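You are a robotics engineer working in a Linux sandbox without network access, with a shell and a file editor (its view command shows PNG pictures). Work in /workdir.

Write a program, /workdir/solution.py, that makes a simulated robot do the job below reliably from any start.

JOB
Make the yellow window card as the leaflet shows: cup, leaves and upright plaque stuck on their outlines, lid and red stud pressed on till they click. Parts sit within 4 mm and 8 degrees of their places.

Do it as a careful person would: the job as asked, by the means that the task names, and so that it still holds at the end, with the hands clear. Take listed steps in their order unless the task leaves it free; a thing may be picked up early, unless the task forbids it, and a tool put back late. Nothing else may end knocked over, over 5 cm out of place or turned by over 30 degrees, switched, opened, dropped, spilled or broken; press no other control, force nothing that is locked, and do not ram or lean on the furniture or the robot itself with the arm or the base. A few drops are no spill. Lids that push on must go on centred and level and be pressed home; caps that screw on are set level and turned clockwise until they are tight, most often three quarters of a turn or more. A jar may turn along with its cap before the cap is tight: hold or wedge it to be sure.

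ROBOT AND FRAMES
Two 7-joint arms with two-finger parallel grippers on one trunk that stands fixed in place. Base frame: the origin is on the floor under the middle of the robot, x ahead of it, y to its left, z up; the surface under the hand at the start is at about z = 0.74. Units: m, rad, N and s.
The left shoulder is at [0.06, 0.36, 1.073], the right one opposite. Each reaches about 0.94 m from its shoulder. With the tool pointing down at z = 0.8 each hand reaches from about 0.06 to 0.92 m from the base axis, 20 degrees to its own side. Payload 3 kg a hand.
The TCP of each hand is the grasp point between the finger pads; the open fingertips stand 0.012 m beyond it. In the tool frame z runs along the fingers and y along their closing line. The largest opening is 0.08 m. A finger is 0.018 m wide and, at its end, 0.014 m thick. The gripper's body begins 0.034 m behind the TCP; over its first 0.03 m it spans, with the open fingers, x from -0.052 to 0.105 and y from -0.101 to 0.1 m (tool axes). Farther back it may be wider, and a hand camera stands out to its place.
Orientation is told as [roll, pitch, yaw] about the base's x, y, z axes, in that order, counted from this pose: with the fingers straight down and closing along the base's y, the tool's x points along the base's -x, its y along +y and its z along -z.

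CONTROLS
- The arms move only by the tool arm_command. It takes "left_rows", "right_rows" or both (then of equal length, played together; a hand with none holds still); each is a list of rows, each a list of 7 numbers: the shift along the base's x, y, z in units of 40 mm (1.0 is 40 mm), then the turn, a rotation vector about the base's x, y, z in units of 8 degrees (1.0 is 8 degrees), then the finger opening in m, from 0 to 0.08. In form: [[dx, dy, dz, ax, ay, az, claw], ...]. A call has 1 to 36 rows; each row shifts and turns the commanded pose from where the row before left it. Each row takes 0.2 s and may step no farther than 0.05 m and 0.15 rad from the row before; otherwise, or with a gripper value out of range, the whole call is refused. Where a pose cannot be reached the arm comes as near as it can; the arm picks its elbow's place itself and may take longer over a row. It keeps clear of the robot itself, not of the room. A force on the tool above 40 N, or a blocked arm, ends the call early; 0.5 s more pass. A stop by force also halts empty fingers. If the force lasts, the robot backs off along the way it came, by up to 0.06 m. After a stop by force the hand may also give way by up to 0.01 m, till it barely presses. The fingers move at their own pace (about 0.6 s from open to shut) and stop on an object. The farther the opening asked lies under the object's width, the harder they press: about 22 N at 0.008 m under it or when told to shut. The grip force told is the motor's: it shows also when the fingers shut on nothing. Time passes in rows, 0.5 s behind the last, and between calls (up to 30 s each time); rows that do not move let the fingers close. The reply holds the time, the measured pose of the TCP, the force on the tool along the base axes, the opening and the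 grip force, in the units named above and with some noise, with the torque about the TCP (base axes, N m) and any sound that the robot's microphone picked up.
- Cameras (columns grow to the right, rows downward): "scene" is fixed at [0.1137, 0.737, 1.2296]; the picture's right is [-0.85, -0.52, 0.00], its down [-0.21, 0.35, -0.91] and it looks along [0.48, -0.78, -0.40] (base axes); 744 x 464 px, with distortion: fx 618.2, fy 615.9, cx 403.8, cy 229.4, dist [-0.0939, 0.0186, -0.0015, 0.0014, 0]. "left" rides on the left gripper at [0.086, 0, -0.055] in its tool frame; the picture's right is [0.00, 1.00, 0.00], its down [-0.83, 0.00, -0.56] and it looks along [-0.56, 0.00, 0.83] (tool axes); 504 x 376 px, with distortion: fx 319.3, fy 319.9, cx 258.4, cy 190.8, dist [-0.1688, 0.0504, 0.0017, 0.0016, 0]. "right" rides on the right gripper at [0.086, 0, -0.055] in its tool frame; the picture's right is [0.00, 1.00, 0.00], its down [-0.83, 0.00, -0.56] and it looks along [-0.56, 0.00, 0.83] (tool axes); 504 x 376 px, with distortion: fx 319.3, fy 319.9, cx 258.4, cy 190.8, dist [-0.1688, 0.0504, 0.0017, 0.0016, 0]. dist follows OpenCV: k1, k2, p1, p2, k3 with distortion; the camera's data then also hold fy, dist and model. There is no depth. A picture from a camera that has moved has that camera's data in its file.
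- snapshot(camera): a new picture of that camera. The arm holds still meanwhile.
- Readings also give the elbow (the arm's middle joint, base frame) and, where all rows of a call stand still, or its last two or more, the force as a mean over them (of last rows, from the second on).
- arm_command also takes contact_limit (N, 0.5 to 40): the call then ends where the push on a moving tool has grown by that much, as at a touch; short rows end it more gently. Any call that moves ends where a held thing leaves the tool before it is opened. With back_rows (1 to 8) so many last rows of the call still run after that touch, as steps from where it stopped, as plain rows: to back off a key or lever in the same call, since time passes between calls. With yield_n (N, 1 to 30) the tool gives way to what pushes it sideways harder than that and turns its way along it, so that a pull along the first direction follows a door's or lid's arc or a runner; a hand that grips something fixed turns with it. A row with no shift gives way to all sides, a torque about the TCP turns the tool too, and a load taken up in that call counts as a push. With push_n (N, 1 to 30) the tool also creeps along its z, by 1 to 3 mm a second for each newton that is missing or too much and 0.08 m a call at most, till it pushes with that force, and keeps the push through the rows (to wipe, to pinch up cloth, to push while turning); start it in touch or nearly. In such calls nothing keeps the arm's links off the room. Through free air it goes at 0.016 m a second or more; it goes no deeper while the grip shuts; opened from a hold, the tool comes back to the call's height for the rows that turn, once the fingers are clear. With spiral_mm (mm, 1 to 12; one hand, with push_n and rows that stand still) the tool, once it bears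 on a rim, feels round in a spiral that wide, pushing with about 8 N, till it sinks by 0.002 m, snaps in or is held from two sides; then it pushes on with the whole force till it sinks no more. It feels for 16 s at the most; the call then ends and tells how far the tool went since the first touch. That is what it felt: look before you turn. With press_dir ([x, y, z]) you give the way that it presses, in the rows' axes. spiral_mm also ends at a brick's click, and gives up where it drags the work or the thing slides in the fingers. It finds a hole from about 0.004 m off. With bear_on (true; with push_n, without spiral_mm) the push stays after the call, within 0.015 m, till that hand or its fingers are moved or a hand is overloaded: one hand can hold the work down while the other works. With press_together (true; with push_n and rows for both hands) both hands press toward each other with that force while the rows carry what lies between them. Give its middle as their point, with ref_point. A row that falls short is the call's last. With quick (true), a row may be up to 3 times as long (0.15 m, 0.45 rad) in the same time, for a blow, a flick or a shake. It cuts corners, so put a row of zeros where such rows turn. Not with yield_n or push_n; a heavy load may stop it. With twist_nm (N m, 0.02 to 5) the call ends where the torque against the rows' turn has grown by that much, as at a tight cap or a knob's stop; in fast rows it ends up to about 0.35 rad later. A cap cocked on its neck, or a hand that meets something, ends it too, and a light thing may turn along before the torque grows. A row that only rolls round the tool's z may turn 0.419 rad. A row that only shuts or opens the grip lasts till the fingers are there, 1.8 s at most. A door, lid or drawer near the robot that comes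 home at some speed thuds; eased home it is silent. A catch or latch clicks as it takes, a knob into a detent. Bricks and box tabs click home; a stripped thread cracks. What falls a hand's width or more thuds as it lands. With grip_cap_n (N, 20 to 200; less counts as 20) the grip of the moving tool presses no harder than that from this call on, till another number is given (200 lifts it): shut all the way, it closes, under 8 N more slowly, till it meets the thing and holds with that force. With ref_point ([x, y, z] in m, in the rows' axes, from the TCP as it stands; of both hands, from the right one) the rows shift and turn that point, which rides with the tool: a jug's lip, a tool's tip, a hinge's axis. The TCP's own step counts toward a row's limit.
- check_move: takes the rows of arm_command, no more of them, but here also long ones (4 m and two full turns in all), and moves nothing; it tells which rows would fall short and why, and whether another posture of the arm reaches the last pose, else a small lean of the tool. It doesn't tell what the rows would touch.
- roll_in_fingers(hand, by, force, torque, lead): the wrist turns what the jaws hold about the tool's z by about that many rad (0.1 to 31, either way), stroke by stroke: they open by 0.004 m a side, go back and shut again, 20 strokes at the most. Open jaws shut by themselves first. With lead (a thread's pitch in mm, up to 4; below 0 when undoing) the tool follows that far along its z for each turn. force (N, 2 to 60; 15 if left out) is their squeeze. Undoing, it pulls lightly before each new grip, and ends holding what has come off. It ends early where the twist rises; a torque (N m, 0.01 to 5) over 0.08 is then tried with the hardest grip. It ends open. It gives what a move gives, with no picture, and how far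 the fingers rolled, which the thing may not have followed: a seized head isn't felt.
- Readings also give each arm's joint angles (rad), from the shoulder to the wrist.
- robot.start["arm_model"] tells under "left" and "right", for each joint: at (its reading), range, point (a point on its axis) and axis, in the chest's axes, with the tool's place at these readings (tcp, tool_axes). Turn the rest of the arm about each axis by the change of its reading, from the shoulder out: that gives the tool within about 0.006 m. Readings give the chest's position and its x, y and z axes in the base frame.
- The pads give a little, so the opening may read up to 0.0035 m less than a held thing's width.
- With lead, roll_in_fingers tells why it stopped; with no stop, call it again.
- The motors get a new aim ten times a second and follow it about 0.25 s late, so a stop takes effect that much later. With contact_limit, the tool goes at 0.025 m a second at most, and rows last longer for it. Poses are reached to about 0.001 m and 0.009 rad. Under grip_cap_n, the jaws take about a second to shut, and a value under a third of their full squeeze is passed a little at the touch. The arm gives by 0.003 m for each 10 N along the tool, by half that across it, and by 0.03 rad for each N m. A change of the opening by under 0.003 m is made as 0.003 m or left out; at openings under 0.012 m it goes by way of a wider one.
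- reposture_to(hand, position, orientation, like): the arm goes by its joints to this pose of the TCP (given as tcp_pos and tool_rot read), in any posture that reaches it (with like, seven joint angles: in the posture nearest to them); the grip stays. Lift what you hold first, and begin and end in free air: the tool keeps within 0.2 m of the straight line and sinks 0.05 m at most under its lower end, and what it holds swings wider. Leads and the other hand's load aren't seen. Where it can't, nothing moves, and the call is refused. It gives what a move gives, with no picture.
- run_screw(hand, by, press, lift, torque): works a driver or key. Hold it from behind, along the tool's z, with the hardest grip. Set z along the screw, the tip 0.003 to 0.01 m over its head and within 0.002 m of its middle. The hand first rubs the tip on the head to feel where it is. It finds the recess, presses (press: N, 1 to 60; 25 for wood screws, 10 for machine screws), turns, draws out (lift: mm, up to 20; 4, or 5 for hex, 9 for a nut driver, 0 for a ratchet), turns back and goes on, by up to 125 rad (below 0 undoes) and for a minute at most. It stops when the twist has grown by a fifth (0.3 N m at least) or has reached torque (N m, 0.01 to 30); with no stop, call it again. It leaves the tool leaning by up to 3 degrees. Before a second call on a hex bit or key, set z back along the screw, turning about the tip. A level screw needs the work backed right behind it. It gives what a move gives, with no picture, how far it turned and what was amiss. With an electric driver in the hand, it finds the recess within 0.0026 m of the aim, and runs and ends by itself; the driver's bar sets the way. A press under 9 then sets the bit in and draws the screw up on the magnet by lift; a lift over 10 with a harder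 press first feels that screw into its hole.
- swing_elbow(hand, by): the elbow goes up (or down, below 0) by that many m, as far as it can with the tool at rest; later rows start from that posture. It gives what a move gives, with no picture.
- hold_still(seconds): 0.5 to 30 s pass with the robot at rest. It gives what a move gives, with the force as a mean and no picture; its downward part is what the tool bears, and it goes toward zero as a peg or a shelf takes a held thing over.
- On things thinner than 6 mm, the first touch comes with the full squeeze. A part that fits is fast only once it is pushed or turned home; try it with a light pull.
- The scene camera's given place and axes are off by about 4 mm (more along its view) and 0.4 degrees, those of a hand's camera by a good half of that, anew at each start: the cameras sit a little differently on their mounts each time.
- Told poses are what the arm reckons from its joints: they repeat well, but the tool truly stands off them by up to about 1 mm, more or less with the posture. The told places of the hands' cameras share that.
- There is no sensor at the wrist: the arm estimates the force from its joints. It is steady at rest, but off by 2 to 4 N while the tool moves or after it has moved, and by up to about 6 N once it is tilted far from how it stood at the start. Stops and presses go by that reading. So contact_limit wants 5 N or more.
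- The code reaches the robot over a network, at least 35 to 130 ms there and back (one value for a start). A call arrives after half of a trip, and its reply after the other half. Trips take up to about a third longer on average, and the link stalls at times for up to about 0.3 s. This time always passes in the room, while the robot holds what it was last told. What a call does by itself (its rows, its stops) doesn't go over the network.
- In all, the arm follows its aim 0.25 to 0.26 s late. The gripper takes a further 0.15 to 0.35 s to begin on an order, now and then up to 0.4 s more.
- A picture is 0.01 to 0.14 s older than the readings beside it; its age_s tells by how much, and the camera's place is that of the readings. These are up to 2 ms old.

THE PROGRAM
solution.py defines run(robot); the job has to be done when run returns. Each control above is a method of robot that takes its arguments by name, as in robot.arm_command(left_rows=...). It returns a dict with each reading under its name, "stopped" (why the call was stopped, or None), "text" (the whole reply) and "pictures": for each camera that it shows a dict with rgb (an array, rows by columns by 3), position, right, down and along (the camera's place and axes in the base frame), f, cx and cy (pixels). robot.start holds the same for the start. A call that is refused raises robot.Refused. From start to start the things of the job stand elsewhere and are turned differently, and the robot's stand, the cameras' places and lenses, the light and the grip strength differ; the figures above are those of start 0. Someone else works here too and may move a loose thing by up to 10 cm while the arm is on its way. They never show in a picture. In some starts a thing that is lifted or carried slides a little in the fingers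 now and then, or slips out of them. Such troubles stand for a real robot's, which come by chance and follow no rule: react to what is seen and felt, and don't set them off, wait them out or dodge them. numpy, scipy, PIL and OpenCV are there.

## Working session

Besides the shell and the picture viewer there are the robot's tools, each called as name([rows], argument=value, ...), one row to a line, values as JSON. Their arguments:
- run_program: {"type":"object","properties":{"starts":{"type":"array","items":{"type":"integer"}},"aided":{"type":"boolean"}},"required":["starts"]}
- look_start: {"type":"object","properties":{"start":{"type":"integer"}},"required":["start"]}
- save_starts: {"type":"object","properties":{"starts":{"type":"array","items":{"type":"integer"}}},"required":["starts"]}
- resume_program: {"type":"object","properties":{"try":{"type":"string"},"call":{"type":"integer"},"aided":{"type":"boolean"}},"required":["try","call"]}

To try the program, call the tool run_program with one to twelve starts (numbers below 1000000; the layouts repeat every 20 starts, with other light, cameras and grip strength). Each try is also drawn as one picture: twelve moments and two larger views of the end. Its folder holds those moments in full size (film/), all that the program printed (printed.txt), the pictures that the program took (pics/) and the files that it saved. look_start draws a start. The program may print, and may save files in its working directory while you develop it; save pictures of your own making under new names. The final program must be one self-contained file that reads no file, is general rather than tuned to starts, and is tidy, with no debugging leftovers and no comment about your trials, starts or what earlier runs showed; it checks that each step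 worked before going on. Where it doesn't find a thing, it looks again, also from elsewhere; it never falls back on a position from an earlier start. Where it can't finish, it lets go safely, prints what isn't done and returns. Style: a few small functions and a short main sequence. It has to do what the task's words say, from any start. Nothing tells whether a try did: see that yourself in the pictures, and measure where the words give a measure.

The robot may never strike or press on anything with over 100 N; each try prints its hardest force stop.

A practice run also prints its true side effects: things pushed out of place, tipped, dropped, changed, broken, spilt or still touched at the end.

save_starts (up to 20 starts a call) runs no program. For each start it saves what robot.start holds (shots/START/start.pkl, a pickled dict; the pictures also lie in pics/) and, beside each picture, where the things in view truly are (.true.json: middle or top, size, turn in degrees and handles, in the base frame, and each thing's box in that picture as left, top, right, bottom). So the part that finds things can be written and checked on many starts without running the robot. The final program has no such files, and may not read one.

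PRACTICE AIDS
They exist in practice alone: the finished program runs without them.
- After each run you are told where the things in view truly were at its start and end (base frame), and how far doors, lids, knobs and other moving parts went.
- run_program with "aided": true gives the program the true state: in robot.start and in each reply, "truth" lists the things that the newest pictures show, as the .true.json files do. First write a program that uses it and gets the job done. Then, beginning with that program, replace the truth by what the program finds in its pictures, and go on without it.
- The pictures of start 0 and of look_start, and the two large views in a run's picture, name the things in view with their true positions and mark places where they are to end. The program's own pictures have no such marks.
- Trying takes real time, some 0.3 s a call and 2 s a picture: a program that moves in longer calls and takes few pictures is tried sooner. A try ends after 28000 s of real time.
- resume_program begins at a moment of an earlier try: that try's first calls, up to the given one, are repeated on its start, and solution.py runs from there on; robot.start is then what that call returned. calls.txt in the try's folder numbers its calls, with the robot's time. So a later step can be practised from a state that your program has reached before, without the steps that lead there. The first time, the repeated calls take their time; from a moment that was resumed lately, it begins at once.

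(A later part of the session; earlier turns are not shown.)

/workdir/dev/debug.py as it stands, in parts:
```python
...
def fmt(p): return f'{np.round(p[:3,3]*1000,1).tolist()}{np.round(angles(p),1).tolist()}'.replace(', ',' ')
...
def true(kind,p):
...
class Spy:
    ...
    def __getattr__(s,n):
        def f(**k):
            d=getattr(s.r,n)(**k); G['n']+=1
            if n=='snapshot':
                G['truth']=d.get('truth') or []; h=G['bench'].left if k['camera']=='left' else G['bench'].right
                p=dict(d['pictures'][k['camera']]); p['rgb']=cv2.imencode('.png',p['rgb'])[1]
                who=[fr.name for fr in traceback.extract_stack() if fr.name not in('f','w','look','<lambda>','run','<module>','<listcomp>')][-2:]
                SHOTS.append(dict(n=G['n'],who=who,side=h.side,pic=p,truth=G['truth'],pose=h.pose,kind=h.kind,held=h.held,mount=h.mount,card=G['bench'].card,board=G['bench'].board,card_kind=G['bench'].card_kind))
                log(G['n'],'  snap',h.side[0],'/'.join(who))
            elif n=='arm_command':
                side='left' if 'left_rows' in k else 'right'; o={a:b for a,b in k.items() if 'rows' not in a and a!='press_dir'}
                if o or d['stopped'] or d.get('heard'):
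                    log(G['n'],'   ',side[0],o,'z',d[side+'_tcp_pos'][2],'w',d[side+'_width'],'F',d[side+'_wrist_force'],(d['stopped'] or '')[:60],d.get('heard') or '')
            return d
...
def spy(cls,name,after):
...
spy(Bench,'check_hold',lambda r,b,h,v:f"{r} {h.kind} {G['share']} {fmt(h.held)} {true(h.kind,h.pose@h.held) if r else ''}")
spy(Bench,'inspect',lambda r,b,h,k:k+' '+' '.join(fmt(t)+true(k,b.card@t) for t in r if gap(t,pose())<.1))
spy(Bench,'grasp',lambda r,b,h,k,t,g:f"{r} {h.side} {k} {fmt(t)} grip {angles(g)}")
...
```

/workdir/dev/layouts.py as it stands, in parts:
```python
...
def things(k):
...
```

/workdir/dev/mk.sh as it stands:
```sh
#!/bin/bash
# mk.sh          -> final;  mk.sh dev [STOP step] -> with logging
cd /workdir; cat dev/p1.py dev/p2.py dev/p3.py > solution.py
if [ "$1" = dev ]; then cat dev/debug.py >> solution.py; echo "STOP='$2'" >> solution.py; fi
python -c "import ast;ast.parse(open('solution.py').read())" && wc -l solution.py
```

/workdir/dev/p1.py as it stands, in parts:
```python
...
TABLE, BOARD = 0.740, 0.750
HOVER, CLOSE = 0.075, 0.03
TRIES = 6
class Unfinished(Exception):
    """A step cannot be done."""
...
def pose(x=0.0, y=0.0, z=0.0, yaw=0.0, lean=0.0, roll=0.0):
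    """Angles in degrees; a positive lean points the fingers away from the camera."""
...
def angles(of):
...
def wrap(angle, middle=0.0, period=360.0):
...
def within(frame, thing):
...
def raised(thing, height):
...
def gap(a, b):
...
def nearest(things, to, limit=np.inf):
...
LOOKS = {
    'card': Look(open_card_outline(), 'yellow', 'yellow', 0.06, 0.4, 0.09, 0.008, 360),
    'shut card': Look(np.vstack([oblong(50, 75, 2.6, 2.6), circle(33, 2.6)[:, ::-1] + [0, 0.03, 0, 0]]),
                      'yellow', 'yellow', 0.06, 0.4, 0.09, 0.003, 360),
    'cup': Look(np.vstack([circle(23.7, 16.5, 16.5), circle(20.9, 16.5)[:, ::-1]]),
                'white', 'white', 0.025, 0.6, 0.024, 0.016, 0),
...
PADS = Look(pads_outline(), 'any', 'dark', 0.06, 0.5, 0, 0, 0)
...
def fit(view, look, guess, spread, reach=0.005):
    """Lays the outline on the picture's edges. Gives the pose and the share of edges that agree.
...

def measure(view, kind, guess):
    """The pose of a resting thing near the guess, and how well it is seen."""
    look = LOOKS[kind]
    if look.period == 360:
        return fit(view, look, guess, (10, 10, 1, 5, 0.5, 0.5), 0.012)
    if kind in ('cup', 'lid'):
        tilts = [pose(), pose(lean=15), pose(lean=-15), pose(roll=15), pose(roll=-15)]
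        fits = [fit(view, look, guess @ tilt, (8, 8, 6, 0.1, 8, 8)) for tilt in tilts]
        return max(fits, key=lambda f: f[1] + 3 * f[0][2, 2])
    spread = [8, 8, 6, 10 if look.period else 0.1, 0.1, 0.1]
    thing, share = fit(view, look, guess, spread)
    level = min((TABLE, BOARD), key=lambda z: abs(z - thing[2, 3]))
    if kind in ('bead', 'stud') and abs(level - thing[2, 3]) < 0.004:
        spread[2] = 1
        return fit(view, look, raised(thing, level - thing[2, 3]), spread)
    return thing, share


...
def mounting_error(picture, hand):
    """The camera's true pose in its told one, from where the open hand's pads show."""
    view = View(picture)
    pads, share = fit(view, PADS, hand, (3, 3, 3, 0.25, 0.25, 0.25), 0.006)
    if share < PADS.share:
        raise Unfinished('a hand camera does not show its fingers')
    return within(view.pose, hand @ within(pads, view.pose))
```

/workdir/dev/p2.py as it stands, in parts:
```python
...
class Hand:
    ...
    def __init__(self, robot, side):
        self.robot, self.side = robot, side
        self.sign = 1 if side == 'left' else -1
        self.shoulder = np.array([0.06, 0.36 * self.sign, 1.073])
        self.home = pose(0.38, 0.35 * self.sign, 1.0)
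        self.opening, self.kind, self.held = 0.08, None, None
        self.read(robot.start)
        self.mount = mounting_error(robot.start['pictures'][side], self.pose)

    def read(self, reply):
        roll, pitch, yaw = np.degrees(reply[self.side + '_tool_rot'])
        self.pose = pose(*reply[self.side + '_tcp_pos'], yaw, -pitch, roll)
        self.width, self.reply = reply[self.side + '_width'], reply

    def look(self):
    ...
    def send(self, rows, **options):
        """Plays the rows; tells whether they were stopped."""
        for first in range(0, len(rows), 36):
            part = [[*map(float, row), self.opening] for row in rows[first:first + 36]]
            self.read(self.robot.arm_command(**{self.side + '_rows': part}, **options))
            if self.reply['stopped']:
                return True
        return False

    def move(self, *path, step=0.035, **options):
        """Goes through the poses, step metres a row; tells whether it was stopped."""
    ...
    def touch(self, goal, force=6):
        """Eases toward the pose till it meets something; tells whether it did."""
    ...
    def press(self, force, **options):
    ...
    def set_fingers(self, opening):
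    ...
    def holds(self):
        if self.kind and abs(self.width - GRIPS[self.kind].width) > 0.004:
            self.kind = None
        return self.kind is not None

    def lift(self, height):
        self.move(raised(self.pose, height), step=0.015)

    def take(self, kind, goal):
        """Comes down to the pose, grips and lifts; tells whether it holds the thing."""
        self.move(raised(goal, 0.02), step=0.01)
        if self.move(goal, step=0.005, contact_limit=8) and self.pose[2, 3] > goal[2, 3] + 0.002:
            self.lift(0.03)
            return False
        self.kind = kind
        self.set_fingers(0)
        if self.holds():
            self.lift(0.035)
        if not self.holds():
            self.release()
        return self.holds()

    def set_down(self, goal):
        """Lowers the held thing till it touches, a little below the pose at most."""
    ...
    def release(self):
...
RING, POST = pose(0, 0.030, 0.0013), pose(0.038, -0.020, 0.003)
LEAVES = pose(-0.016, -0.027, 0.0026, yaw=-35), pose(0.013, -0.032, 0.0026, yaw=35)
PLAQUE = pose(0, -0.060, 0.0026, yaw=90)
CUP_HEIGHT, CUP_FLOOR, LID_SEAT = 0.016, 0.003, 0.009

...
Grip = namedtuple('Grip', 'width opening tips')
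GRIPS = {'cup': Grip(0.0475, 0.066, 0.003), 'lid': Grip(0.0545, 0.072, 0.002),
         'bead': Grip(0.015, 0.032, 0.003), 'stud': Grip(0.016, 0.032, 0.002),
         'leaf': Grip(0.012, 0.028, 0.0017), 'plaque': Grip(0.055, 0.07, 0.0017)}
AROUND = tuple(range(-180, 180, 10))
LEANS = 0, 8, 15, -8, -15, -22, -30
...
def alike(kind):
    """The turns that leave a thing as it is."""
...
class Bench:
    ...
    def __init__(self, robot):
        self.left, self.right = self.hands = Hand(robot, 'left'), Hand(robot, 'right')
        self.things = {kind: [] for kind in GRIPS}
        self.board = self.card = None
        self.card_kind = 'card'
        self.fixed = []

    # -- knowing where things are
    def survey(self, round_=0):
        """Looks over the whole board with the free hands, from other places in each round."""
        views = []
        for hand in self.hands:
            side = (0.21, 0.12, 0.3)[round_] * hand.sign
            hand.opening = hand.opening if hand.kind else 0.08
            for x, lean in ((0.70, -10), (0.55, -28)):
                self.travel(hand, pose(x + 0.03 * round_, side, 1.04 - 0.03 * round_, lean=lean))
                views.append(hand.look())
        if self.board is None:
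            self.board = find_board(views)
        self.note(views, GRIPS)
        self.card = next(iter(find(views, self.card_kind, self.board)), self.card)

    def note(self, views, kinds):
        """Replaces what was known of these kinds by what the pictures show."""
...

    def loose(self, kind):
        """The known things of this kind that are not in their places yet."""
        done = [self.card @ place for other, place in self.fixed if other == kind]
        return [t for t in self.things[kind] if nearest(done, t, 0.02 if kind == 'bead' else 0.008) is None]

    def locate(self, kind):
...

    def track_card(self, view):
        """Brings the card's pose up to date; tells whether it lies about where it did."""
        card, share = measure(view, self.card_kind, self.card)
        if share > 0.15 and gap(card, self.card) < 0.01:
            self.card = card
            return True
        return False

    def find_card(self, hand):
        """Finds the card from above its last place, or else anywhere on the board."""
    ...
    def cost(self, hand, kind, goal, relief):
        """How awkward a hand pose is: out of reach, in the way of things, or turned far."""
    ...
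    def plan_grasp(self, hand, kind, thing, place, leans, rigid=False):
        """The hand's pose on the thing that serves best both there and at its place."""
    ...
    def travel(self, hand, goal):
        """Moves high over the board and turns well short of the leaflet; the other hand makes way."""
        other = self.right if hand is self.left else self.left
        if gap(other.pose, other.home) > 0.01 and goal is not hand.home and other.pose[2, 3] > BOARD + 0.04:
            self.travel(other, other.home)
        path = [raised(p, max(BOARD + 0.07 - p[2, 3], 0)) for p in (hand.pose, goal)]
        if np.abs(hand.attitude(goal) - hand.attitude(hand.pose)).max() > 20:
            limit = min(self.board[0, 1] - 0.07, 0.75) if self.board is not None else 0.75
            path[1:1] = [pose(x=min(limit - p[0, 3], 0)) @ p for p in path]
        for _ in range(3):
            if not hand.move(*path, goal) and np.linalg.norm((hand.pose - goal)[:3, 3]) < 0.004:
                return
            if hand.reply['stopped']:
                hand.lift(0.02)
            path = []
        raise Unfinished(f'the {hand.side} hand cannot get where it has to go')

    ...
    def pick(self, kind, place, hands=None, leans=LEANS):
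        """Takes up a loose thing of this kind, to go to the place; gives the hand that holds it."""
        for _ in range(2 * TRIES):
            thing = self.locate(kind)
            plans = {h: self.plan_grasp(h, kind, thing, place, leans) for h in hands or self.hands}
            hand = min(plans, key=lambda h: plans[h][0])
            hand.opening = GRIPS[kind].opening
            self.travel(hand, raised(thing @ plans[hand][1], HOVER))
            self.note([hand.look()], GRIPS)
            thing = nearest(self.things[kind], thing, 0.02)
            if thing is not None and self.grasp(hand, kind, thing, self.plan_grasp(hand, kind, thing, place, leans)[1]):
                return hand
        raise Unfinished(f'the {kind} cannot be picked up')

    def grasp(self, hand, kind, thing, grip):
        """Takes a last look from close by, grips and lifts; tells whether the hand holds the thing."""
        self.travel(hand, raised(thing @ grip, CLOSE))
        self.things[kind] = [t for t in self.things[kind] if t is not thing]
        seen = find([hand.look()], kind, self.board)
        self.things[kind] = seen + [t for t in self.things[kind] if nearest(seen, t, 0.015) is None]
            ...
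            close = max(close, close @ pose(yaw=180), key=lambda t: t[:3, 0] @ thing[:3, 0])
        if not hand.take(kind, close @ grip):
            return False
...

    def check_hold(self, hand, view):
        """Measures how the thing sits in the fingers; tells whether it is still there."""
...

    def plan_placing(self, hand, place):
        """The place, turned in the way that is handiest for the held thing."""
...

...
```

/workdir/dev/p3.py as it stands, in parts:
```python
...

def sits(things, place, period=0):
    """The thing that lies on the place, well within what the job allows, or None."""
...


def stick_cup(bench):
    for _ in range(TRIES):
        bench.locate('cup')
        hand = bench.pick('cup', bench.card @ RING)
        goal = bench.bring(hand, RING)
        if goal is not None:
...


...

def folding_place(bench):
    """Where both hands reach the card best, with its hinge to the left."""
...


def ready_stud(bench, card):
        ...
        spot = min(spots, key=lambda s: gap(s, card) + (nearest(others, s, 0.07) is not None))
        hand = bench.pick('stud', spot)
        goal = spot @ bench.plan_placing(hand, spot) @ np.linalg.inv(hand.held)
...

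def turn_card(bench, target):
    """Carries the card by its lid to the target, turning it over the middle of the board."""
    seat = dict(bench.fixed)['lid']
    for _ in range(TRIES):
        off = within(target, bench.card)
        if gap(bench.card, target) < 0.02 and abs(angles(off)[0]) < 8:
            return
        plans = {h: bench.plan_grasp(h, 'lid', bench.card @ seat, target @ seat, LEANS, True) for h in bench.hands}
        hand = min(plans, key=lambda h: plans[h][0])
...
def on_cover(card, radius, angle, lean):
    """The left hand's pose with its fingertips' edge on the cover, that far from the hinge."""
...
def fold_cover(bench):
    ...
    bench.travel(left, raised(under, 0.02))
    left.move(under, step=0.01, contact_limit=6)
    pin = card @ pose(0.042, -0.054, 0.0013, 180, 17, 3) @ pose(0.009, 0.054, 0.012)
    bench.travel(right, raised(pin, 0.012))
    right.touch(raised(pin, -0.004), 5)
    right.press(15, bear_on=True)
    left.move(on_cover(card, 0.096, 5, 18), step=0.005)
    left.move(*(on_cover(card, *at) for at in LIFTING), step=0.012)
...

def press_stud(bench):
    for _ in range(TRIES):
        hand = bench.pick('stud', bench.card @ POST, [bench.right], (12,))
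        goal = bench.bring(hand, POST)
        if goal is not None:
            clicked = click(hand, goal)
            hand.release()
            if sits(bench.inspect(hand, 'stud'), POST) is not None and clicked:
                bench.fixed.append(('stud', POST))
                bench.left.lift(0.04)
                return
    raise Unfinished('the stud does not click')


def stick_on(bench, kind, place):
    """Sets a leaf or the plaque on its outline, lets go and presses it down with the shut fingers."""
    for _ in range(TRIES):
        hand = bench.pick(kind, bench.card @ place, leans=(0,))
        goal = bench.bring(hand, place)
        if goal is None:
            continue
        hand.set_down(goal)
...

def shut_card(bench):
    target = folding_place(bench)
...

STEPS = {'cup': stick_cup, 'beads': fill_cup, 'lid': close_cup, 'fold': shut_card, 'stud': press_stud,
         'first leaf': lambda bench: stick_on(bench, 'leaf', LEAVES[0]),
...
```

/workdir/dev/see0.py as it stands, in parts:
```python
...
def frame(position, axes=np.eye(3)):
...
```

resume_program(try="026_start200", call=118, aided=true)

```text
start 200: the program ran to its end; ended at 415 s after 161 calls; force stops 0; side effects: none; picture: runs/033_start200/film.png
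truly, at the start (base frame, m): yellow window card middle [0.62, -0.085, 0.754], turned -90.0 degrees; shaker cup middle [0.584, 0.134, 0.758], turned -61.0 degrees; gold shaker bead middle [0.506, -0.082, 0.754], turned -30.0 degrees; gold shaker bead middle [0.529, 0.123, 0.754], turned -92.0 degrees; gold shaker bead middle [0.472, 0.286, 0.754], turned 14.0 degrees; stick-on leaf middle [0.68, -0.235, 0.761], turned -90.0 degrees; stick-on leaf middle [0.68, -0.305, 0.761], turned -90.0 degrees; stick-on plaque middle [0.6, -0.27, 0.761], turned -90.0 degrees; shaker lid middle [0.67, 0.319, 0.755], turned 59.0 degrees; red press stud middle [0.453, -0.159, 0.755], turned 50.0 degrees; yellow window card cover middle [0.611, 0.014, 0.76], turned to 11.0 degrees (shut 180.0, open 0.0); pink project board middle [0.59, -0.035, 0.749], turned -90.0 degrees
truly, at the end (base frame, m): yellow window card middle [0.63, -0.091, 0.754], turned -91.0 degrees; shaker cup middle [0.655, -0.079, 0.759], turned -62.0 degrees; gold shaker bead middle [0.645, -0.072, 0.759], turned -32.0 degrees; gold shaker bead middle [0.65, -0.087, 0.759], turned -86.0 degrees; gold shaker bead middle [0.662, -0.072, 0.759], turned 25.0 degrees; stick-on leaf middle [0.68, -0.235, 0.761], turned -90.0 degrees; stick-on leaf middle [0.68, -0.305, 0.761], turned -90.0 degrees; stick-on plaque middle [0.6, -0.27, 0.761], turned -90.0 degrees; shaker lid middle [0.655, -0.079, 0.765], turned 56.0 degrees; red press stud middle [0.453, -0.159, 0.755], turned 50.0 degrees; pink project board middle [0.59, -0.035, 0.749], turned -90.0 degrees; yellow window card cover middle [0.624, 0.008, 0.761], turned to 12.4 degrees (shut 180.0, open 0.0); window card leaflet middle [0.905, -0.137, 0.873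], turned -79.0 degrees
truly, parts that move: yellow window card cover turns from 180 (shut) to 0 (open) degrees: 11 at the start, 11 to 12.7 on the way, 12.4 at the end
direct (0.0546, 3) (0.0542, 1) (0.0542, 0) (0.0542, 1) (0.0542, 1)
two (0.0542, 0, 0) (0.0542, 1, 1) (0.0542, 1, 1) (0.0542, 1, 1) (0.0542, 1, 1)
up-direct (0.0542, 0) (0.0542, 0) (0.0542, 0) (0.0542, 0) (0.0542, 0)
cap-direct (0.0546, 3) (0.0546, 3) (0.0546, 0) (0.0546, 0) (0.0546, 1)
cap-two (0.0546, 0, 0) (0.0546, 2, 2) (0.0546, 0, 0) (0.0546, 0, 0) (0.0546, 0, 0)
```

```bash
cd /workdir
cat > dev/e17.py <<'E'
def run(robot):
    S={'d':robot.start}
    def cmd(rows,**k): S['d']=robot.arm_command(left_rows=rows,**k); return S['d']
    def go(ps,w,step=20,**k):
        rows=[]; p0=np.array(S['d']['left_tcp_pos'])*1000
        for p in ps:
            dp=np.array(p,float)-p0; n=int(np.linalg.norm(dp)/step)+1; rows+=[[*map(float,dp/n/40),0,0,0,w]]*n; p0=np.array(p,float)
        return cmd(rows+[[0,0,0,0,0,0,w]],**k)
    dz=lambda mm,n,w=0:[[0,0,mm/40,0,0,0,w]]*n
    def bead():
        b=[np.array(x['centre'])*1000 for x in S['d']['truth'] if 'bead' in x['name']]
        return min(b,key=lambda c:np.linalg.norm(c[:2]-np.array(S['d']['left_tcp_pos'][:2])*1000))
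    res={}
    for i in range(4):
        for z in (763.3,764.5,765.5,766.5,767.5):
            b=bead(); go([[b[0]-1,b[1],780]],.032,8); go([[b[0]-1,b[1],z]],.032,5); z1=S['d']['left_tcp_pos'][2]*1000
            cmd(dz(0,2)); w=S['d']['left_width']; d=cmd(dz(12,3)+dz(0,12))
            rel=bead()[2]-d['left_tcp_pos'][2]*1000
            res.setdefault(z,[]).append(f"({z1:.1f} {w*1000:.1f}>{d['left_width']*1000:.1f} {rel:.0f})")
            if d['left_width']>.01: go([[b[0]-1,b[1],z1+.5]],0,8)
            cmd(dz(0,2,.032))
    for k,v in res.items(): print(k,*v)
E
cat dev/base.py dev/e17.py > solution.py
```

```text
(no output)
```

resume_program(try="026_start200", call=52, aided=true)

```text
start 200: the program ran to its end; ended at 287 s after 120 calls; force stops 0; side effects: none; picture: runs/034_start200/film.png
truly, at the start (base frame, m): yellow window card middle [0.62, -0.085, 0.754], turned -90.0 degrees; shaker cup middle [0.584, 0.134, 0.758], turned -61.0 degrees; gold shaker bead middle [0.506, -0.082, 0.754], turned -30.0 degrees; gold shaker bead middle [0.529, 0.123, 0.754], turned -92.0 degrees; gold shaker bead middle [0.472, 0.286, 0.754], turned 14.0 degrees; stick-on leaf middle [0.68, -0.235, 0.761], turned -90.0 degrees; stick-on leaf middle [0.68, -0.305, 0.761], turned -90.0 degrees; stick-on plaque middle [0.6, -0.27, 0.761], turned -90.0 degrees; shaker lid middle [0.67, 0.319, 0.755], turned 59.0 degrees; red press stud middle [0.453, -0.159, 0.755], turned 50.0 degrees; yellow window card cover middle [0.611, 0.014, 0.76], turned to 11.0 degrees (shut 180.0, open 0.0); pink project board middle [0.59, -0.035, 0.749], turned -90.0 degrees
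truly, at the end (base frame, m): yellow window card middle [0.621, -0.085, 0.754], turned -90.0 degrees; shaker cup middle [0.651, -0.086, 0.76], turned -61.0 degrees; gold shaker bead middle [0.506, -0.082, 0.754], turned -30.0 degrees; gold shaker bead middle [0.647, -0.096, 0.759], turned -86.0 degrees; gold shaker bead middle [0.471, 0.286, 0.754], turned 14.0 degrees; stick-on leaf middle [0.68, -0.235, 0.761], turned -90.0 degrees; stick-on leaf middle [0.68, -0.305, 0.761], turned -90.0 degrees; stick-on plaque middle [0.6, -0.27, 0.761], turned -90.0 degrees; shaker lid middle [0.67, 0.319, 0.755], turned 59.0 degrees; red press stud middle [0.453, -0.159, 0.755], turned 50.0 degrees; yellow window card cover middle [0.612, 0.014, 0.76], turned to 11.0 degrees (shut 180.0, open 0.0); pink project board middle [0.59, -0.035, 0.749], turned -90.0 degrees
truly, parts that move: yellow window card cover turns from 180 (shut) to 0 (open) degrees: 11 at the start, 11 to 11 on the way, 11 at the end
763.3 (763.4 14.9>14.9 -9) (763.9 14.6>14.6 -9) (763.3 14.9>14.9 -8) (762.8 14.9>14.9 -8)
764.5 (765.1 14.3>14.3 -10) (764.6 14.3>14.3 -10) (764.5 14.3>14.3 -10) (764.5 14.6>14.6 -10)
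765.5 (765.8 14.6>14.6 -10) (765.4 14.3>14.3 -11) (764.5 14.3>14.3 -10) (764.8 14.3>14.3 -10)
766.5 (766.5 14.3>14.3 -12) (766.3 14.3>14.3 -12) (766.5 14.3>14.3 -12) (766.6 14.3>14.3 -12)
767.5 (767.2 14.3>14.3 -13) (767.6 14.3>14.3 -14) (767.6 14.3>14.3 -13) (766.9 14.3>14.3 -13)
```

```bash
cd /workdir
python - <<'E'
import re
def sub(f,a,b,n=1):
    s=open(f).read(); assert s.count(a)>=1,(f,a); open(f,'w').write(s.replace(a,b,n))
p1,p2,p3='dev/p1.py','dev/p2.py','dev/p3.py'
sub(p1,'''def measure(view, kind, guess):''','''def settle(view, kind, thing, level):
    """The thing measured anew, knowing the level at which it rests, and how well it is seen."""
    look, ray = LOOKS[kind], thing[:3, 3] - view.eye
    guess = pose(*ray * (level - thing[2, 3]) / ray[2]) @ thing
    return fit(view, look, guess, (5, 5, 0.5, 10 if look.period else 0.1, 0.5, 0.5))


def measure(view, kind, guess):''')
sub(p1,'''    spread = [8, 8, 6, 10 if look.period else 0.1, 0.1, 0.1]
    thing, share = fit(view, look, guess, spread)
''','''    thing, share = fit(view, look, guess, (8, 8, 6, 10 if look.period else 0.1, 0.1, 0.1))
''')
sub(p1,'''        spread[2] = 1
        return fit(view, look, raised(thing, level - thing[2, 3]), spread)
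''','''        return settle(view, kind, thing, level)
''')
sub(p1,'''    if share < PADS.share:
        raise Unfinished('a hand camera does not show its fingers')
    return within(view.pose, hand @ within(pads, view.pose))''','''    return within(view.pose, hand @ within(pads, view.pose)) if share > PADS.share else np.eye(4)''')

sub(p2,'''        self.opening, self.kind, self.held = 0.08, None, None
''','''        self.opening, self.kind, self.held = 0.08, None, None
        self.busy = self.clicked = False
''')
sub(p2,'''        self.width, self.reply = reply[self.side + '_width'], reply
''','''        self.width, self.stopped = reply[self.side + '_width'], bool(reply.get('stopped'))
        self.clicked |= 'snap' in str(reply.get('heard'))
''')
sub(p2,"if self.reply['stopped']:","if self.stopped:")
sub(p2,"if hand.reply['stopped']:","if hand.stopped:")
sub(p2,'''    def take(self, kind, goal):
        """Comes down to the pose, grips and lifts; tells whether it holds the thing."""''','''    def take(self, kind, goal, peel=False):
        """Comes down to the pose, grips, rocks a glued thing loose and lifts; tells whether it holds it."""''')
sub(p2,'''        if self.holds():
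            self.lift(0.035)
''','''        if self.holds():
            if peel:
                self.move(self.pose @ pose(roll=3), self.pose @ pose(roll=-3), self.pose)
            self.lift(0.035)
''')
sub(p2,'''        self.kind = None
        self.set_fingers(min(self.width + 0.012, 0.08))
        self.lift(0.04)
''','''        """Takes the load off and opens by stages, so that the pads do not drag the thing."""
        self.lift(0.001)
        self.kind = None
        for opening in np.minimum(self.width + np.array([0.0035, 0.012]), 0.08):
            self.set_fingers(float(opening))
        self.lift(0.04)
''')
sub(p2,"'bead': Grip(0.015, 0.032, 0.003)","'bead': Grip(0.015, 0.032, 0.0025)")
sub(p2,"CUP_HEIGHT, CUP_FLOOR, LID_SEAT = 0.016, 0.003, 0.009","""CUP_FLOOR, LID_SEAT = 0.003, 0.009
TOPS = {'cup': 0.0165, 'lid': 0.010, 'leaf': 0.005, 'plaque': 0.005}""")
sub(p2,'''        for hand in self.hands:
            side =''','''        for hand in (hand for hand in self.hands if not hand.busy):
            side =''')
sub(p2,"and other.pose[2, 3] > BOARD + 0.04:","and not other.busy:")
sub(p2,'''        if not hand.take(kind, close @ grip):''','''        on_card = (abs(within(self.card, close)[:2, 3]) < (0.05, 0.075)).all()
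        if not hand.take(kind, close @ grip, peel=on_card and kind in TOPS):''')
s=open(p2).read()
i=s.index('    def plan_placing(')
s=s[:i]+'''    def plan_placing(self, hand, place, turns=None):
        """The turn of the place that is handiest for the held thing."""
        relief, grip = self.relief(place), np.linalg.inv(hand.held)
        return min((pose(yaw=yaw) for yaw in turns or alike(hand.kind)),
                   key=lambda turn: self.cost(hand, hand.kind, place @ turn @ grip, relief))

    def bring(self, hand, place, turns=None, aim=None):
        """Lines the held thing up over a place on the card; gives the hand's pose for setting it there.

        aim, given the picture from high above, may shift the place. Gives None if the thing is lost.
        """
        for _ in range(TRIES):
            turn = self.plan_placing(hand, self.card @ place, turns)
            for height in (HOVER, 0.015):
                self.travel(hand, raised(self.card @ place @ turn @ np.linalg.inv(hand.held), height))
                view = hand.look()
                if not self.check_hold(hand, view):
                    return None
                if not self.track_card(view):
                    self.find_card(hand)
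                    break
                if aim and height == HOVER:
                    place = aim(view)
            else:
                return self.card @ place @ turn @ np.linalg.inv(hand.held)
        raise Unfinished('the card cannot be made out from close by')

    def inspect(self, hand, kind, place):
        """Looks down on the card from over the hand; gives the things near the place, in its frame."""
        hand.lift(BOARD + 0.1 - hand.pose[2, 3])
        view = hand.look()
        if not self.track_card(view):
            self.find_card(hand)
            view = hand.look()
        self.note([view], [kind])
        place = self.card @ place
        near = [thing for thing in self.things[kind] if gap(thing, place) < 0.02] or [place]
        fits = [settle(view, kind, thing, place[2, 3]) for thing in near]
        return [within(place, thing) for thing, share in fits if share > LOOKS[kind].share]

    def press_on(self, hand, kind, place, force=10):
        """Presses on a thing's top with the fingertips: shut, or as wide as the cup's rim."""
        yaw, lean, roll = angles(hand.pose)
        top = raised(self.card @ place, TOPS[kind])
        top = pose(*top[:3, 3], yaw, lean, roll) @ pose(np.clip(0.001 * lean, -0.009, 0.009), 0, 0.012)
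        hand.opening = 0.036 if kind == 'cup' else 0.0
        self.travel(hand, raised(top, 0.012))
        felt = hand.touch(raised(top, -0.005))
        if felt:
            hand.press(force)
        hand.lift(0.04)
        return felt
'''
open(p2,'w').write(s)

s=open(p3).read()
a=s.index('def sits('); b=s.index('def folding_place(')
s=s[:a]+'''def sits(bench, hand, kind, place):
    """Where the thing lies on the card, if that is well within what the job allows of its place."""
    period = {'leaf': 180, 'plaque': 360}.get(kind)
    for off in bench.inspect(hand, kind, place):
        if gap(off, pose()) < 0.0025 and (not period or abs(wrap(angles(off)[0], 0, period)) < 5):
            return place @ pose(*off[:2, 3])


def stick_on(bench, kind, place, hand=None):
    """Sets a thing on its outline, unless the hand just left it there, and presses it fast."""
    for _ in range(TRIES):
        if hand is None:
            hand = bench.pick(kind, place, leans=(0,) if LOOKS[kind].period else LEANS)
            goal = bench.bring(hand, place)
            if goal is not None:
                hand.set_down(goal)
                hand.release()
        lies = sits(bench, hand, kind, place)
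        if lies is not None and bench.press_on(hand, kind, lies) and sits(bench, hand, kind, place) is not None:
            bench.fixed.append((kind, lies))
            return
        hand = None
    raise Unfinished(f'the {kind} does not sit on its outline')


def fill_cup(bench):
    """Drops the beads into the cup, each a third of a turn from the others so that all lie flat."""
    floor, beads = raised(dict(bench.fixed)['cup'], CUP_FLOOR), []
    bench.fixed.append(('bead', floor))
    spots = [pose(yaw=yaw) @ pose(0.0112) for yaw in AROUND]
    for _ in range(3 * TRIES):
        spot = min(spots, key=lambda s: sum((gap(s, bead) - 0.02) ** 2 for bead in beads))
        place = raised(floor @ spot, TOPS['cup'] - CUP_FLOOR + 0.001 - GRIPS['bead'].tips)
        hand = bench.pick('bead', place)
        goal = bench.bring(hand, place)
        if goal is not None:
            hand.move(goal, step=0.005)
            hand.release()
        beads = bench.inspect(hand, 'bead', floor)
        if len(beads) >= 3:
            return
    raise Unfinished('the beads do not get into the cup')


def close_cup(bench):
    """Sets the lid on the cup, lets go and presses on its middle till it clicks."""
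    seat = raised(dict(bench.fixed)['cup'], LID_SEAT)

    def over_cup(view):
        cup, share = fit(view, LOOKS['cup'], bench.card @ raised(seat, -LID_SEAT), (3, 3, 1, 0.1, 0.5, 0.5))
        return pose(*within(bench.card, cup)[:2, 3], seat[2, 3]) if share > 0.5 else seat

    for _ in range(TRIES):
        hand = bench.pick('lid', seat)
        goal = bench.bring(hand, seat, aim=over_cup)
        if goal is not None:
            hand.clicked = False
            hand.set_down(goal)
            hand.release()
            for off in bench.inspect(hand, 'lid', seat):
                if gap(off, pose()) < 0.005 and not hand.clicked:
                    bench.press_on(hand, 'lid', seat @ pose(*off[:2, 3]), 25)
            if hand.clicked:
                return
    raise Unfinished('the lid does not click')


'''+s[b:]
a=s.index('def press_stud('); b=s.index('def shut_card(')
s=s[:a]+'''def press_stud(bench):
    """The right hand presses the stud home, leaning away from the left one, which then lets go."""
    for _ in range(TRIES):
        hand = bench.pick('stud', POST, [bench.right], (12,))
        goal = bench.bring(hand, POST, turns=(180,))
        if goal is not None:
            hand.clicked = False
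            hand.set_down(raised(goal, 0.003))
            if hand.holds() and not hand.clicked:
                hand.move(raised(hand.pose, -0.02), step=0.002, contact_limit=25)
            hand.release()
            if hand.clicked:
                bench.fixed.append(('stud', POST))
                bench.left.lift(0.04)
                bench.left.busy = False
                return
            bench.inspect(hand, 'stud', POST)
    raise Unfinished('the stud does not click')


'''+s[b:]
open(p3,'w').write(s)
sub(p3,'''    turn_card(bench, target)
''','''    hand = turn_card(bench, target)
    stick_on(bench, 'lid', raised(RING, LID_SEAT), hand)
''')
sub(p3,"STEPS = {'cup': stick_cup, 'beads'","STEPS = {'cup': lambda bench: stick_on(bench, 'cup', RING), 'beads'")
sub(p3,'''    seat = dict(bench.fixed)['lid']
    for _ in range(TRIES):
        off = within(target, bench.card)
        if gap(bench.card, target) < 0.02 and abs(angles(off)[0]) < 8:
            return
''','''    seat = raised(dict(bench.fixed)['cup'], LID_SEAT)
    for _ in range(TRIES):
''')
E
grep -n "def turn_card" -A24 dev/p3.py
```

```text
101:def turn_card(bench, target):
102-    """Carries the card by its lid to the target, turning it over the middle of the board."""
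103-    seat = raised(dict(bench.fixed)['cup'], LID_SEAT)
104-    for _ in range(TRIES):
105-        plans = {h: bench.plan_grasp(h, 'lid', bench.card @ seat, target @ seat, LEANS, True) for h in bench.hands}
106-        hand = min(plans, key=lambda h: plans[h][0])
107-        grip, hand.opening = seat @ plans[hand][1], GRIPS['lid'].opening
108-        bench.travel(hand, raised(bench.card @ grip, HOVER))
109-        if bench.track_card(hand.look()) and hand.take('lid', bench.card @ grip):
110-            goal = raised(target @ grip, 0.035)
111-            middle = pose(bench.board[0].mean() - 0.04, target[1, 3], goal[2, 3])
112-            path = [np.c_[p[:, :3], middle[:, 3]] for p in (hand.pose, goal)]
113-            hand.move(*path, goal, step=0.02)
114-            if hand.holds():
115-                hand.set_down(target @ grip)
116-                bench.card = target
117-            hand.release()
118-        bench.things['cup'] = bench.things['lid'] = bench.things['bead'] = []
119-        bench.find_card(hand)
120-    raise Unfinished('the card cannot be turned for folding')
121-
122-
123-def on_cover(card, radius, angle, lean):
124-    """The left hand's pose with its fingertips' edge on the cover, that far from the hinge."""
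125-    return card @ pose(-0.05, -0.063, 0.0013, lean=-angle) @ pose(-radius, lean=angle + lean) @ pose(-0.009, 0, 0.012)
```

```bash
cd /workdir; python - <<'E'
def sub(f,a,b,n=1):
    s=open(f).read(); assert s.count(a)>=1,(f,a); open(f,'w').write(s.replace(a,b,n))
p1,p2,p3='dev/p1.py','dev/p2.py','dev/p3.py'
s=open(p2).read()
a=s.index('    def loose('); b=s.index('    def track_card(')
s=s[:a]+'''    def locate(self, kind, place=None):
        """A thing of this kind that is not in the cup or on another outline than the place."""
        taken = {'bead': [RING], 'leaf': [p for p in LEAVES if p is not place]}.get(kind, [])
        for round_ in range(4):
            for thing in self.things[kind] if self.card is not None else []:
                if nearest(taken, within(self.card, thing), 0.019) is None:
                    return thing
            if round_ < 3:
                self.survey(round_)
        raise Unfinished(f'no {kind} is in sight' if self.card is not None else 'the card is not in sight')

'''+s[b:]
open(p2,'w').write(s)
sub(p2,'''        self.board = self.card = None
        self.card_kind = 'card'
        self.fixed = []
''','''        self.board = self.card = None
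        self.card_kind, self.cup = 'card', RING
''')
sub(p2,'''to go to the place; gives the hand that holds it."""
        for _ in range(2 * TRIES):
            thing = self.locate(kind)
            plans = {h: self.plan_grasp(h, kind, thing, place, leans) for h in hands or self.hands}''','''for a place on the card; gives the hand that holds it."""
        for _ in range(2 * TRIES):
            thing = self.locate(kind, place)
            goal = self.card @ place
            plans = {h: self.plan_grasp(h, kind, thing, goal, leans) for h in hands or self.hands}''')
sub(p2,"self.plan_grasp(hand, kind, thing, place, leans)[1]):","self.plan_grasp(hand, kind, thing, goal, leans)[1]):")
sub(p3,'''            bench.fixed.append((kind, lies))
            return
''','''            return lies
''')
sub(p3,'''def fill_cup(bench):''','''def stick_cup(bench):
    bench.cup = stick_on(bench, 'cup', RING)


def fill_cup(bench):''')
sub(p3,'''raised(dict(bench.fixed)['cup'], CUP_FLOOR), []
    bench.fixed.append(('bead', floor))
''','''raised(bench.cup, CUP_FLOOR), []
''')
sub(p3,'''    seat = raised(dict(bench.fixed)['cup'], LID_SEAT)

    def over''','''    seat = raised(bench.cup, LID_SEAT)

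    def over''')
sub(p3,'''            if hand.clicked:
                return
''','''            if hand.clicked:
                stick_on(bench, 'lid', LID, hand)
                return
''')
sub(p2,"CUP_FLOOR, LID_SEAT = 0.003, 0.009","CUP_FLOOR, LID_SEAT = 0.003, 0.009\nLID = raised(RING, LID_SEAT)")
sub(p3,"bench.pick('stud', spot)","bench.pick('stud', within(bench.card, spot))")
sub(p3,"                bench.fixed.append(('stud', POST))\n","")
sub(p3,'''    hand = turn_card(bench, target)
    stick_on(bench, 'lid', raised(RING, LID_SEAT), hand)
''','''    turn_card(bench, target)
''')
sub(p3,"lambda bench: stick_on(bench, 'cup', RING)","stick_cup")
s=open(p3).read()
a=s.index('def turn_card('); b=s.index('def on_cover(')
s=s[:a]+'''def turn_card(bench, target):
    """Carries the card by its lid to the target, turning it over the middle of the board."""
    for _ in range(TRIES):
        if gap(bench.card, target) < 0.02 and abs(angles(within(target, bench.card))[0]) < 8:
            return
        plans = {h: bench.plan_grasp(h, 'lid', bench.card @ LID, target @ LID, LEANS, True) for h in bench.hands}
        hand = min(plans, key=lambda h: plans[h][0])
        grip, hand.opening = LID @ plans[hand][1], GRIPS['lid'].opening
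        bench.travel(hand, raised(bench.card @ grip, HOVER))
        if not bench.track_card(hand.look()):
            bench.find_card(hand)
            continue
        if hand.take('lid', bench.card @ grip):
            goal = raised(target @ grip, 0.035)
            middle = pose(bench.board[0].mean() - 0.04, target[1, 3], goal[2, 3])
            path = [np.c_[p[:, :3], middle[:, 3]] for p in (hand.pose, goal)]
            hand.move(*path, goal, step=0.02)
            bench.card = hand.pose @ np.linalg.inv(grip)
            bench.card[2, 3] = BOARD
            if hand.holds():
                hand.set_down(target @ grip)
            hand.release()
        bench.things['cup'] = bench.things['lid'] = bench.things['bead'] = []
        stick_on(bench, 'lid', LID, hand)
    raise Unfinished('the card cannot be turned for folding')


'''+s[b:]
open(p3,'w').write(s)
sub(p3,'''    right.press(15, bear_on=True)
''','''    right.press(15, bear_on=True)
''')
sub(p3,'''    left.move(under, step=0.01, contact_limit=6)
''','''    left.move(under, step=0.01, contact_limit=6)
    left.busy = True
''')
d='dev/debug.py'
sub(d,"spy(Bench,'inspect',lambda r,b,h,k:k+' '+' '.join(fmt(t)+true(k,b.card@t) for t in r if gap(t,pose())<.1))","spy(Bench,'inspect',lambda r,b,h,k,p:k+f\" {G['share']} \"+' '.join(fmt(t)+true(k,b.card@p@t) for t in r))")
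sub(d,"            elif n=='arm_command':\n","            elif n=='arm_command':\n                G['truth']=d.get('truth') or G['truth']\n")
E
dev/mk.sh dev
```

```text
960 solution.py
```

run_program(starts=[200], aided=true)

```text
start 200: the program ran to its end; ended at 428 s after 283 calls; force stops 0; side effects: none; picture: runs/035_start200/film.png
truly, at the start (base frame, m): yellow window card middle [0.62, -0.085, 0.754], turned -90.0 degrees; shaker cup middle [0.584, 0.134, 0.758], turned -61.0 degrees; gold shaker bead middle [0.506, -0.082, 0.754], turned -30.0 degrees; gold shaker bead middle [0.529, 0.123, 0.754], turned -92.0 degrees; gold shaker bead middle [0.472, 0.286, 0.754], turned 14.0 degrees; stick-on leaf middle [0.68, -0.235, 0.761], turned -90.0 degrees; stick-on leaf middle [0.68, -0.305, 0.761], turned -90.0 degrees; stick-on plaque middle [0.6, -0.27, 0.761], turned -90.0 degrees; shaker lid middle [0.67, 0.319, 0.755], turned 59.0 degrees; red press stud middle [0.453, -0.159, 0.755], turned 50.0 degrees; yellow window card cover middle [0.611, 0.014, 0.76], turned to 11.0 degrees (shut 180.0, open 0.0); pink project board middle [0.59, -0.035, 0.749], turned -90.0 degrees
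truly, at the end (base frame, m): yellow window card middle [0.631, -0.033, 0.754], turned -90.0 degrees; shaker cup middle [0.66, -0.033, 0.759], turned -49.0 degrees; gold shaker bead middle [0.669, -0.037, 0.759], turned -31.0 degrees; gold shaker bead middle [0.657, -0.022, 0.759], turned -93.0 degrees; gold shaker bead middle [0.653, -0.04, 0.759], turned 13.0 degrees; stick-on leaf middle [0.598, -0.044, 0.756], turned 125.0 degrees; stick-on leaf middle [0.603, -0.017, 0.756], turned -125.0 degrees; stick-on plaque middle [0.569, -0.032, 0.756], turned -90.0 degrees; shaker lid middle [0.66, -0.033, 0.766], turned 56.0 degrees; red press stud middle [0.611, -0.07, 0.758], turned 139.0 degrees
truly, parts that move: yellow window card cover turns from 180 (shut) to 0 (open) degrees: 11 at the start, 11 to 180.1 on the way, 179.7 at the end
The card is made.
```

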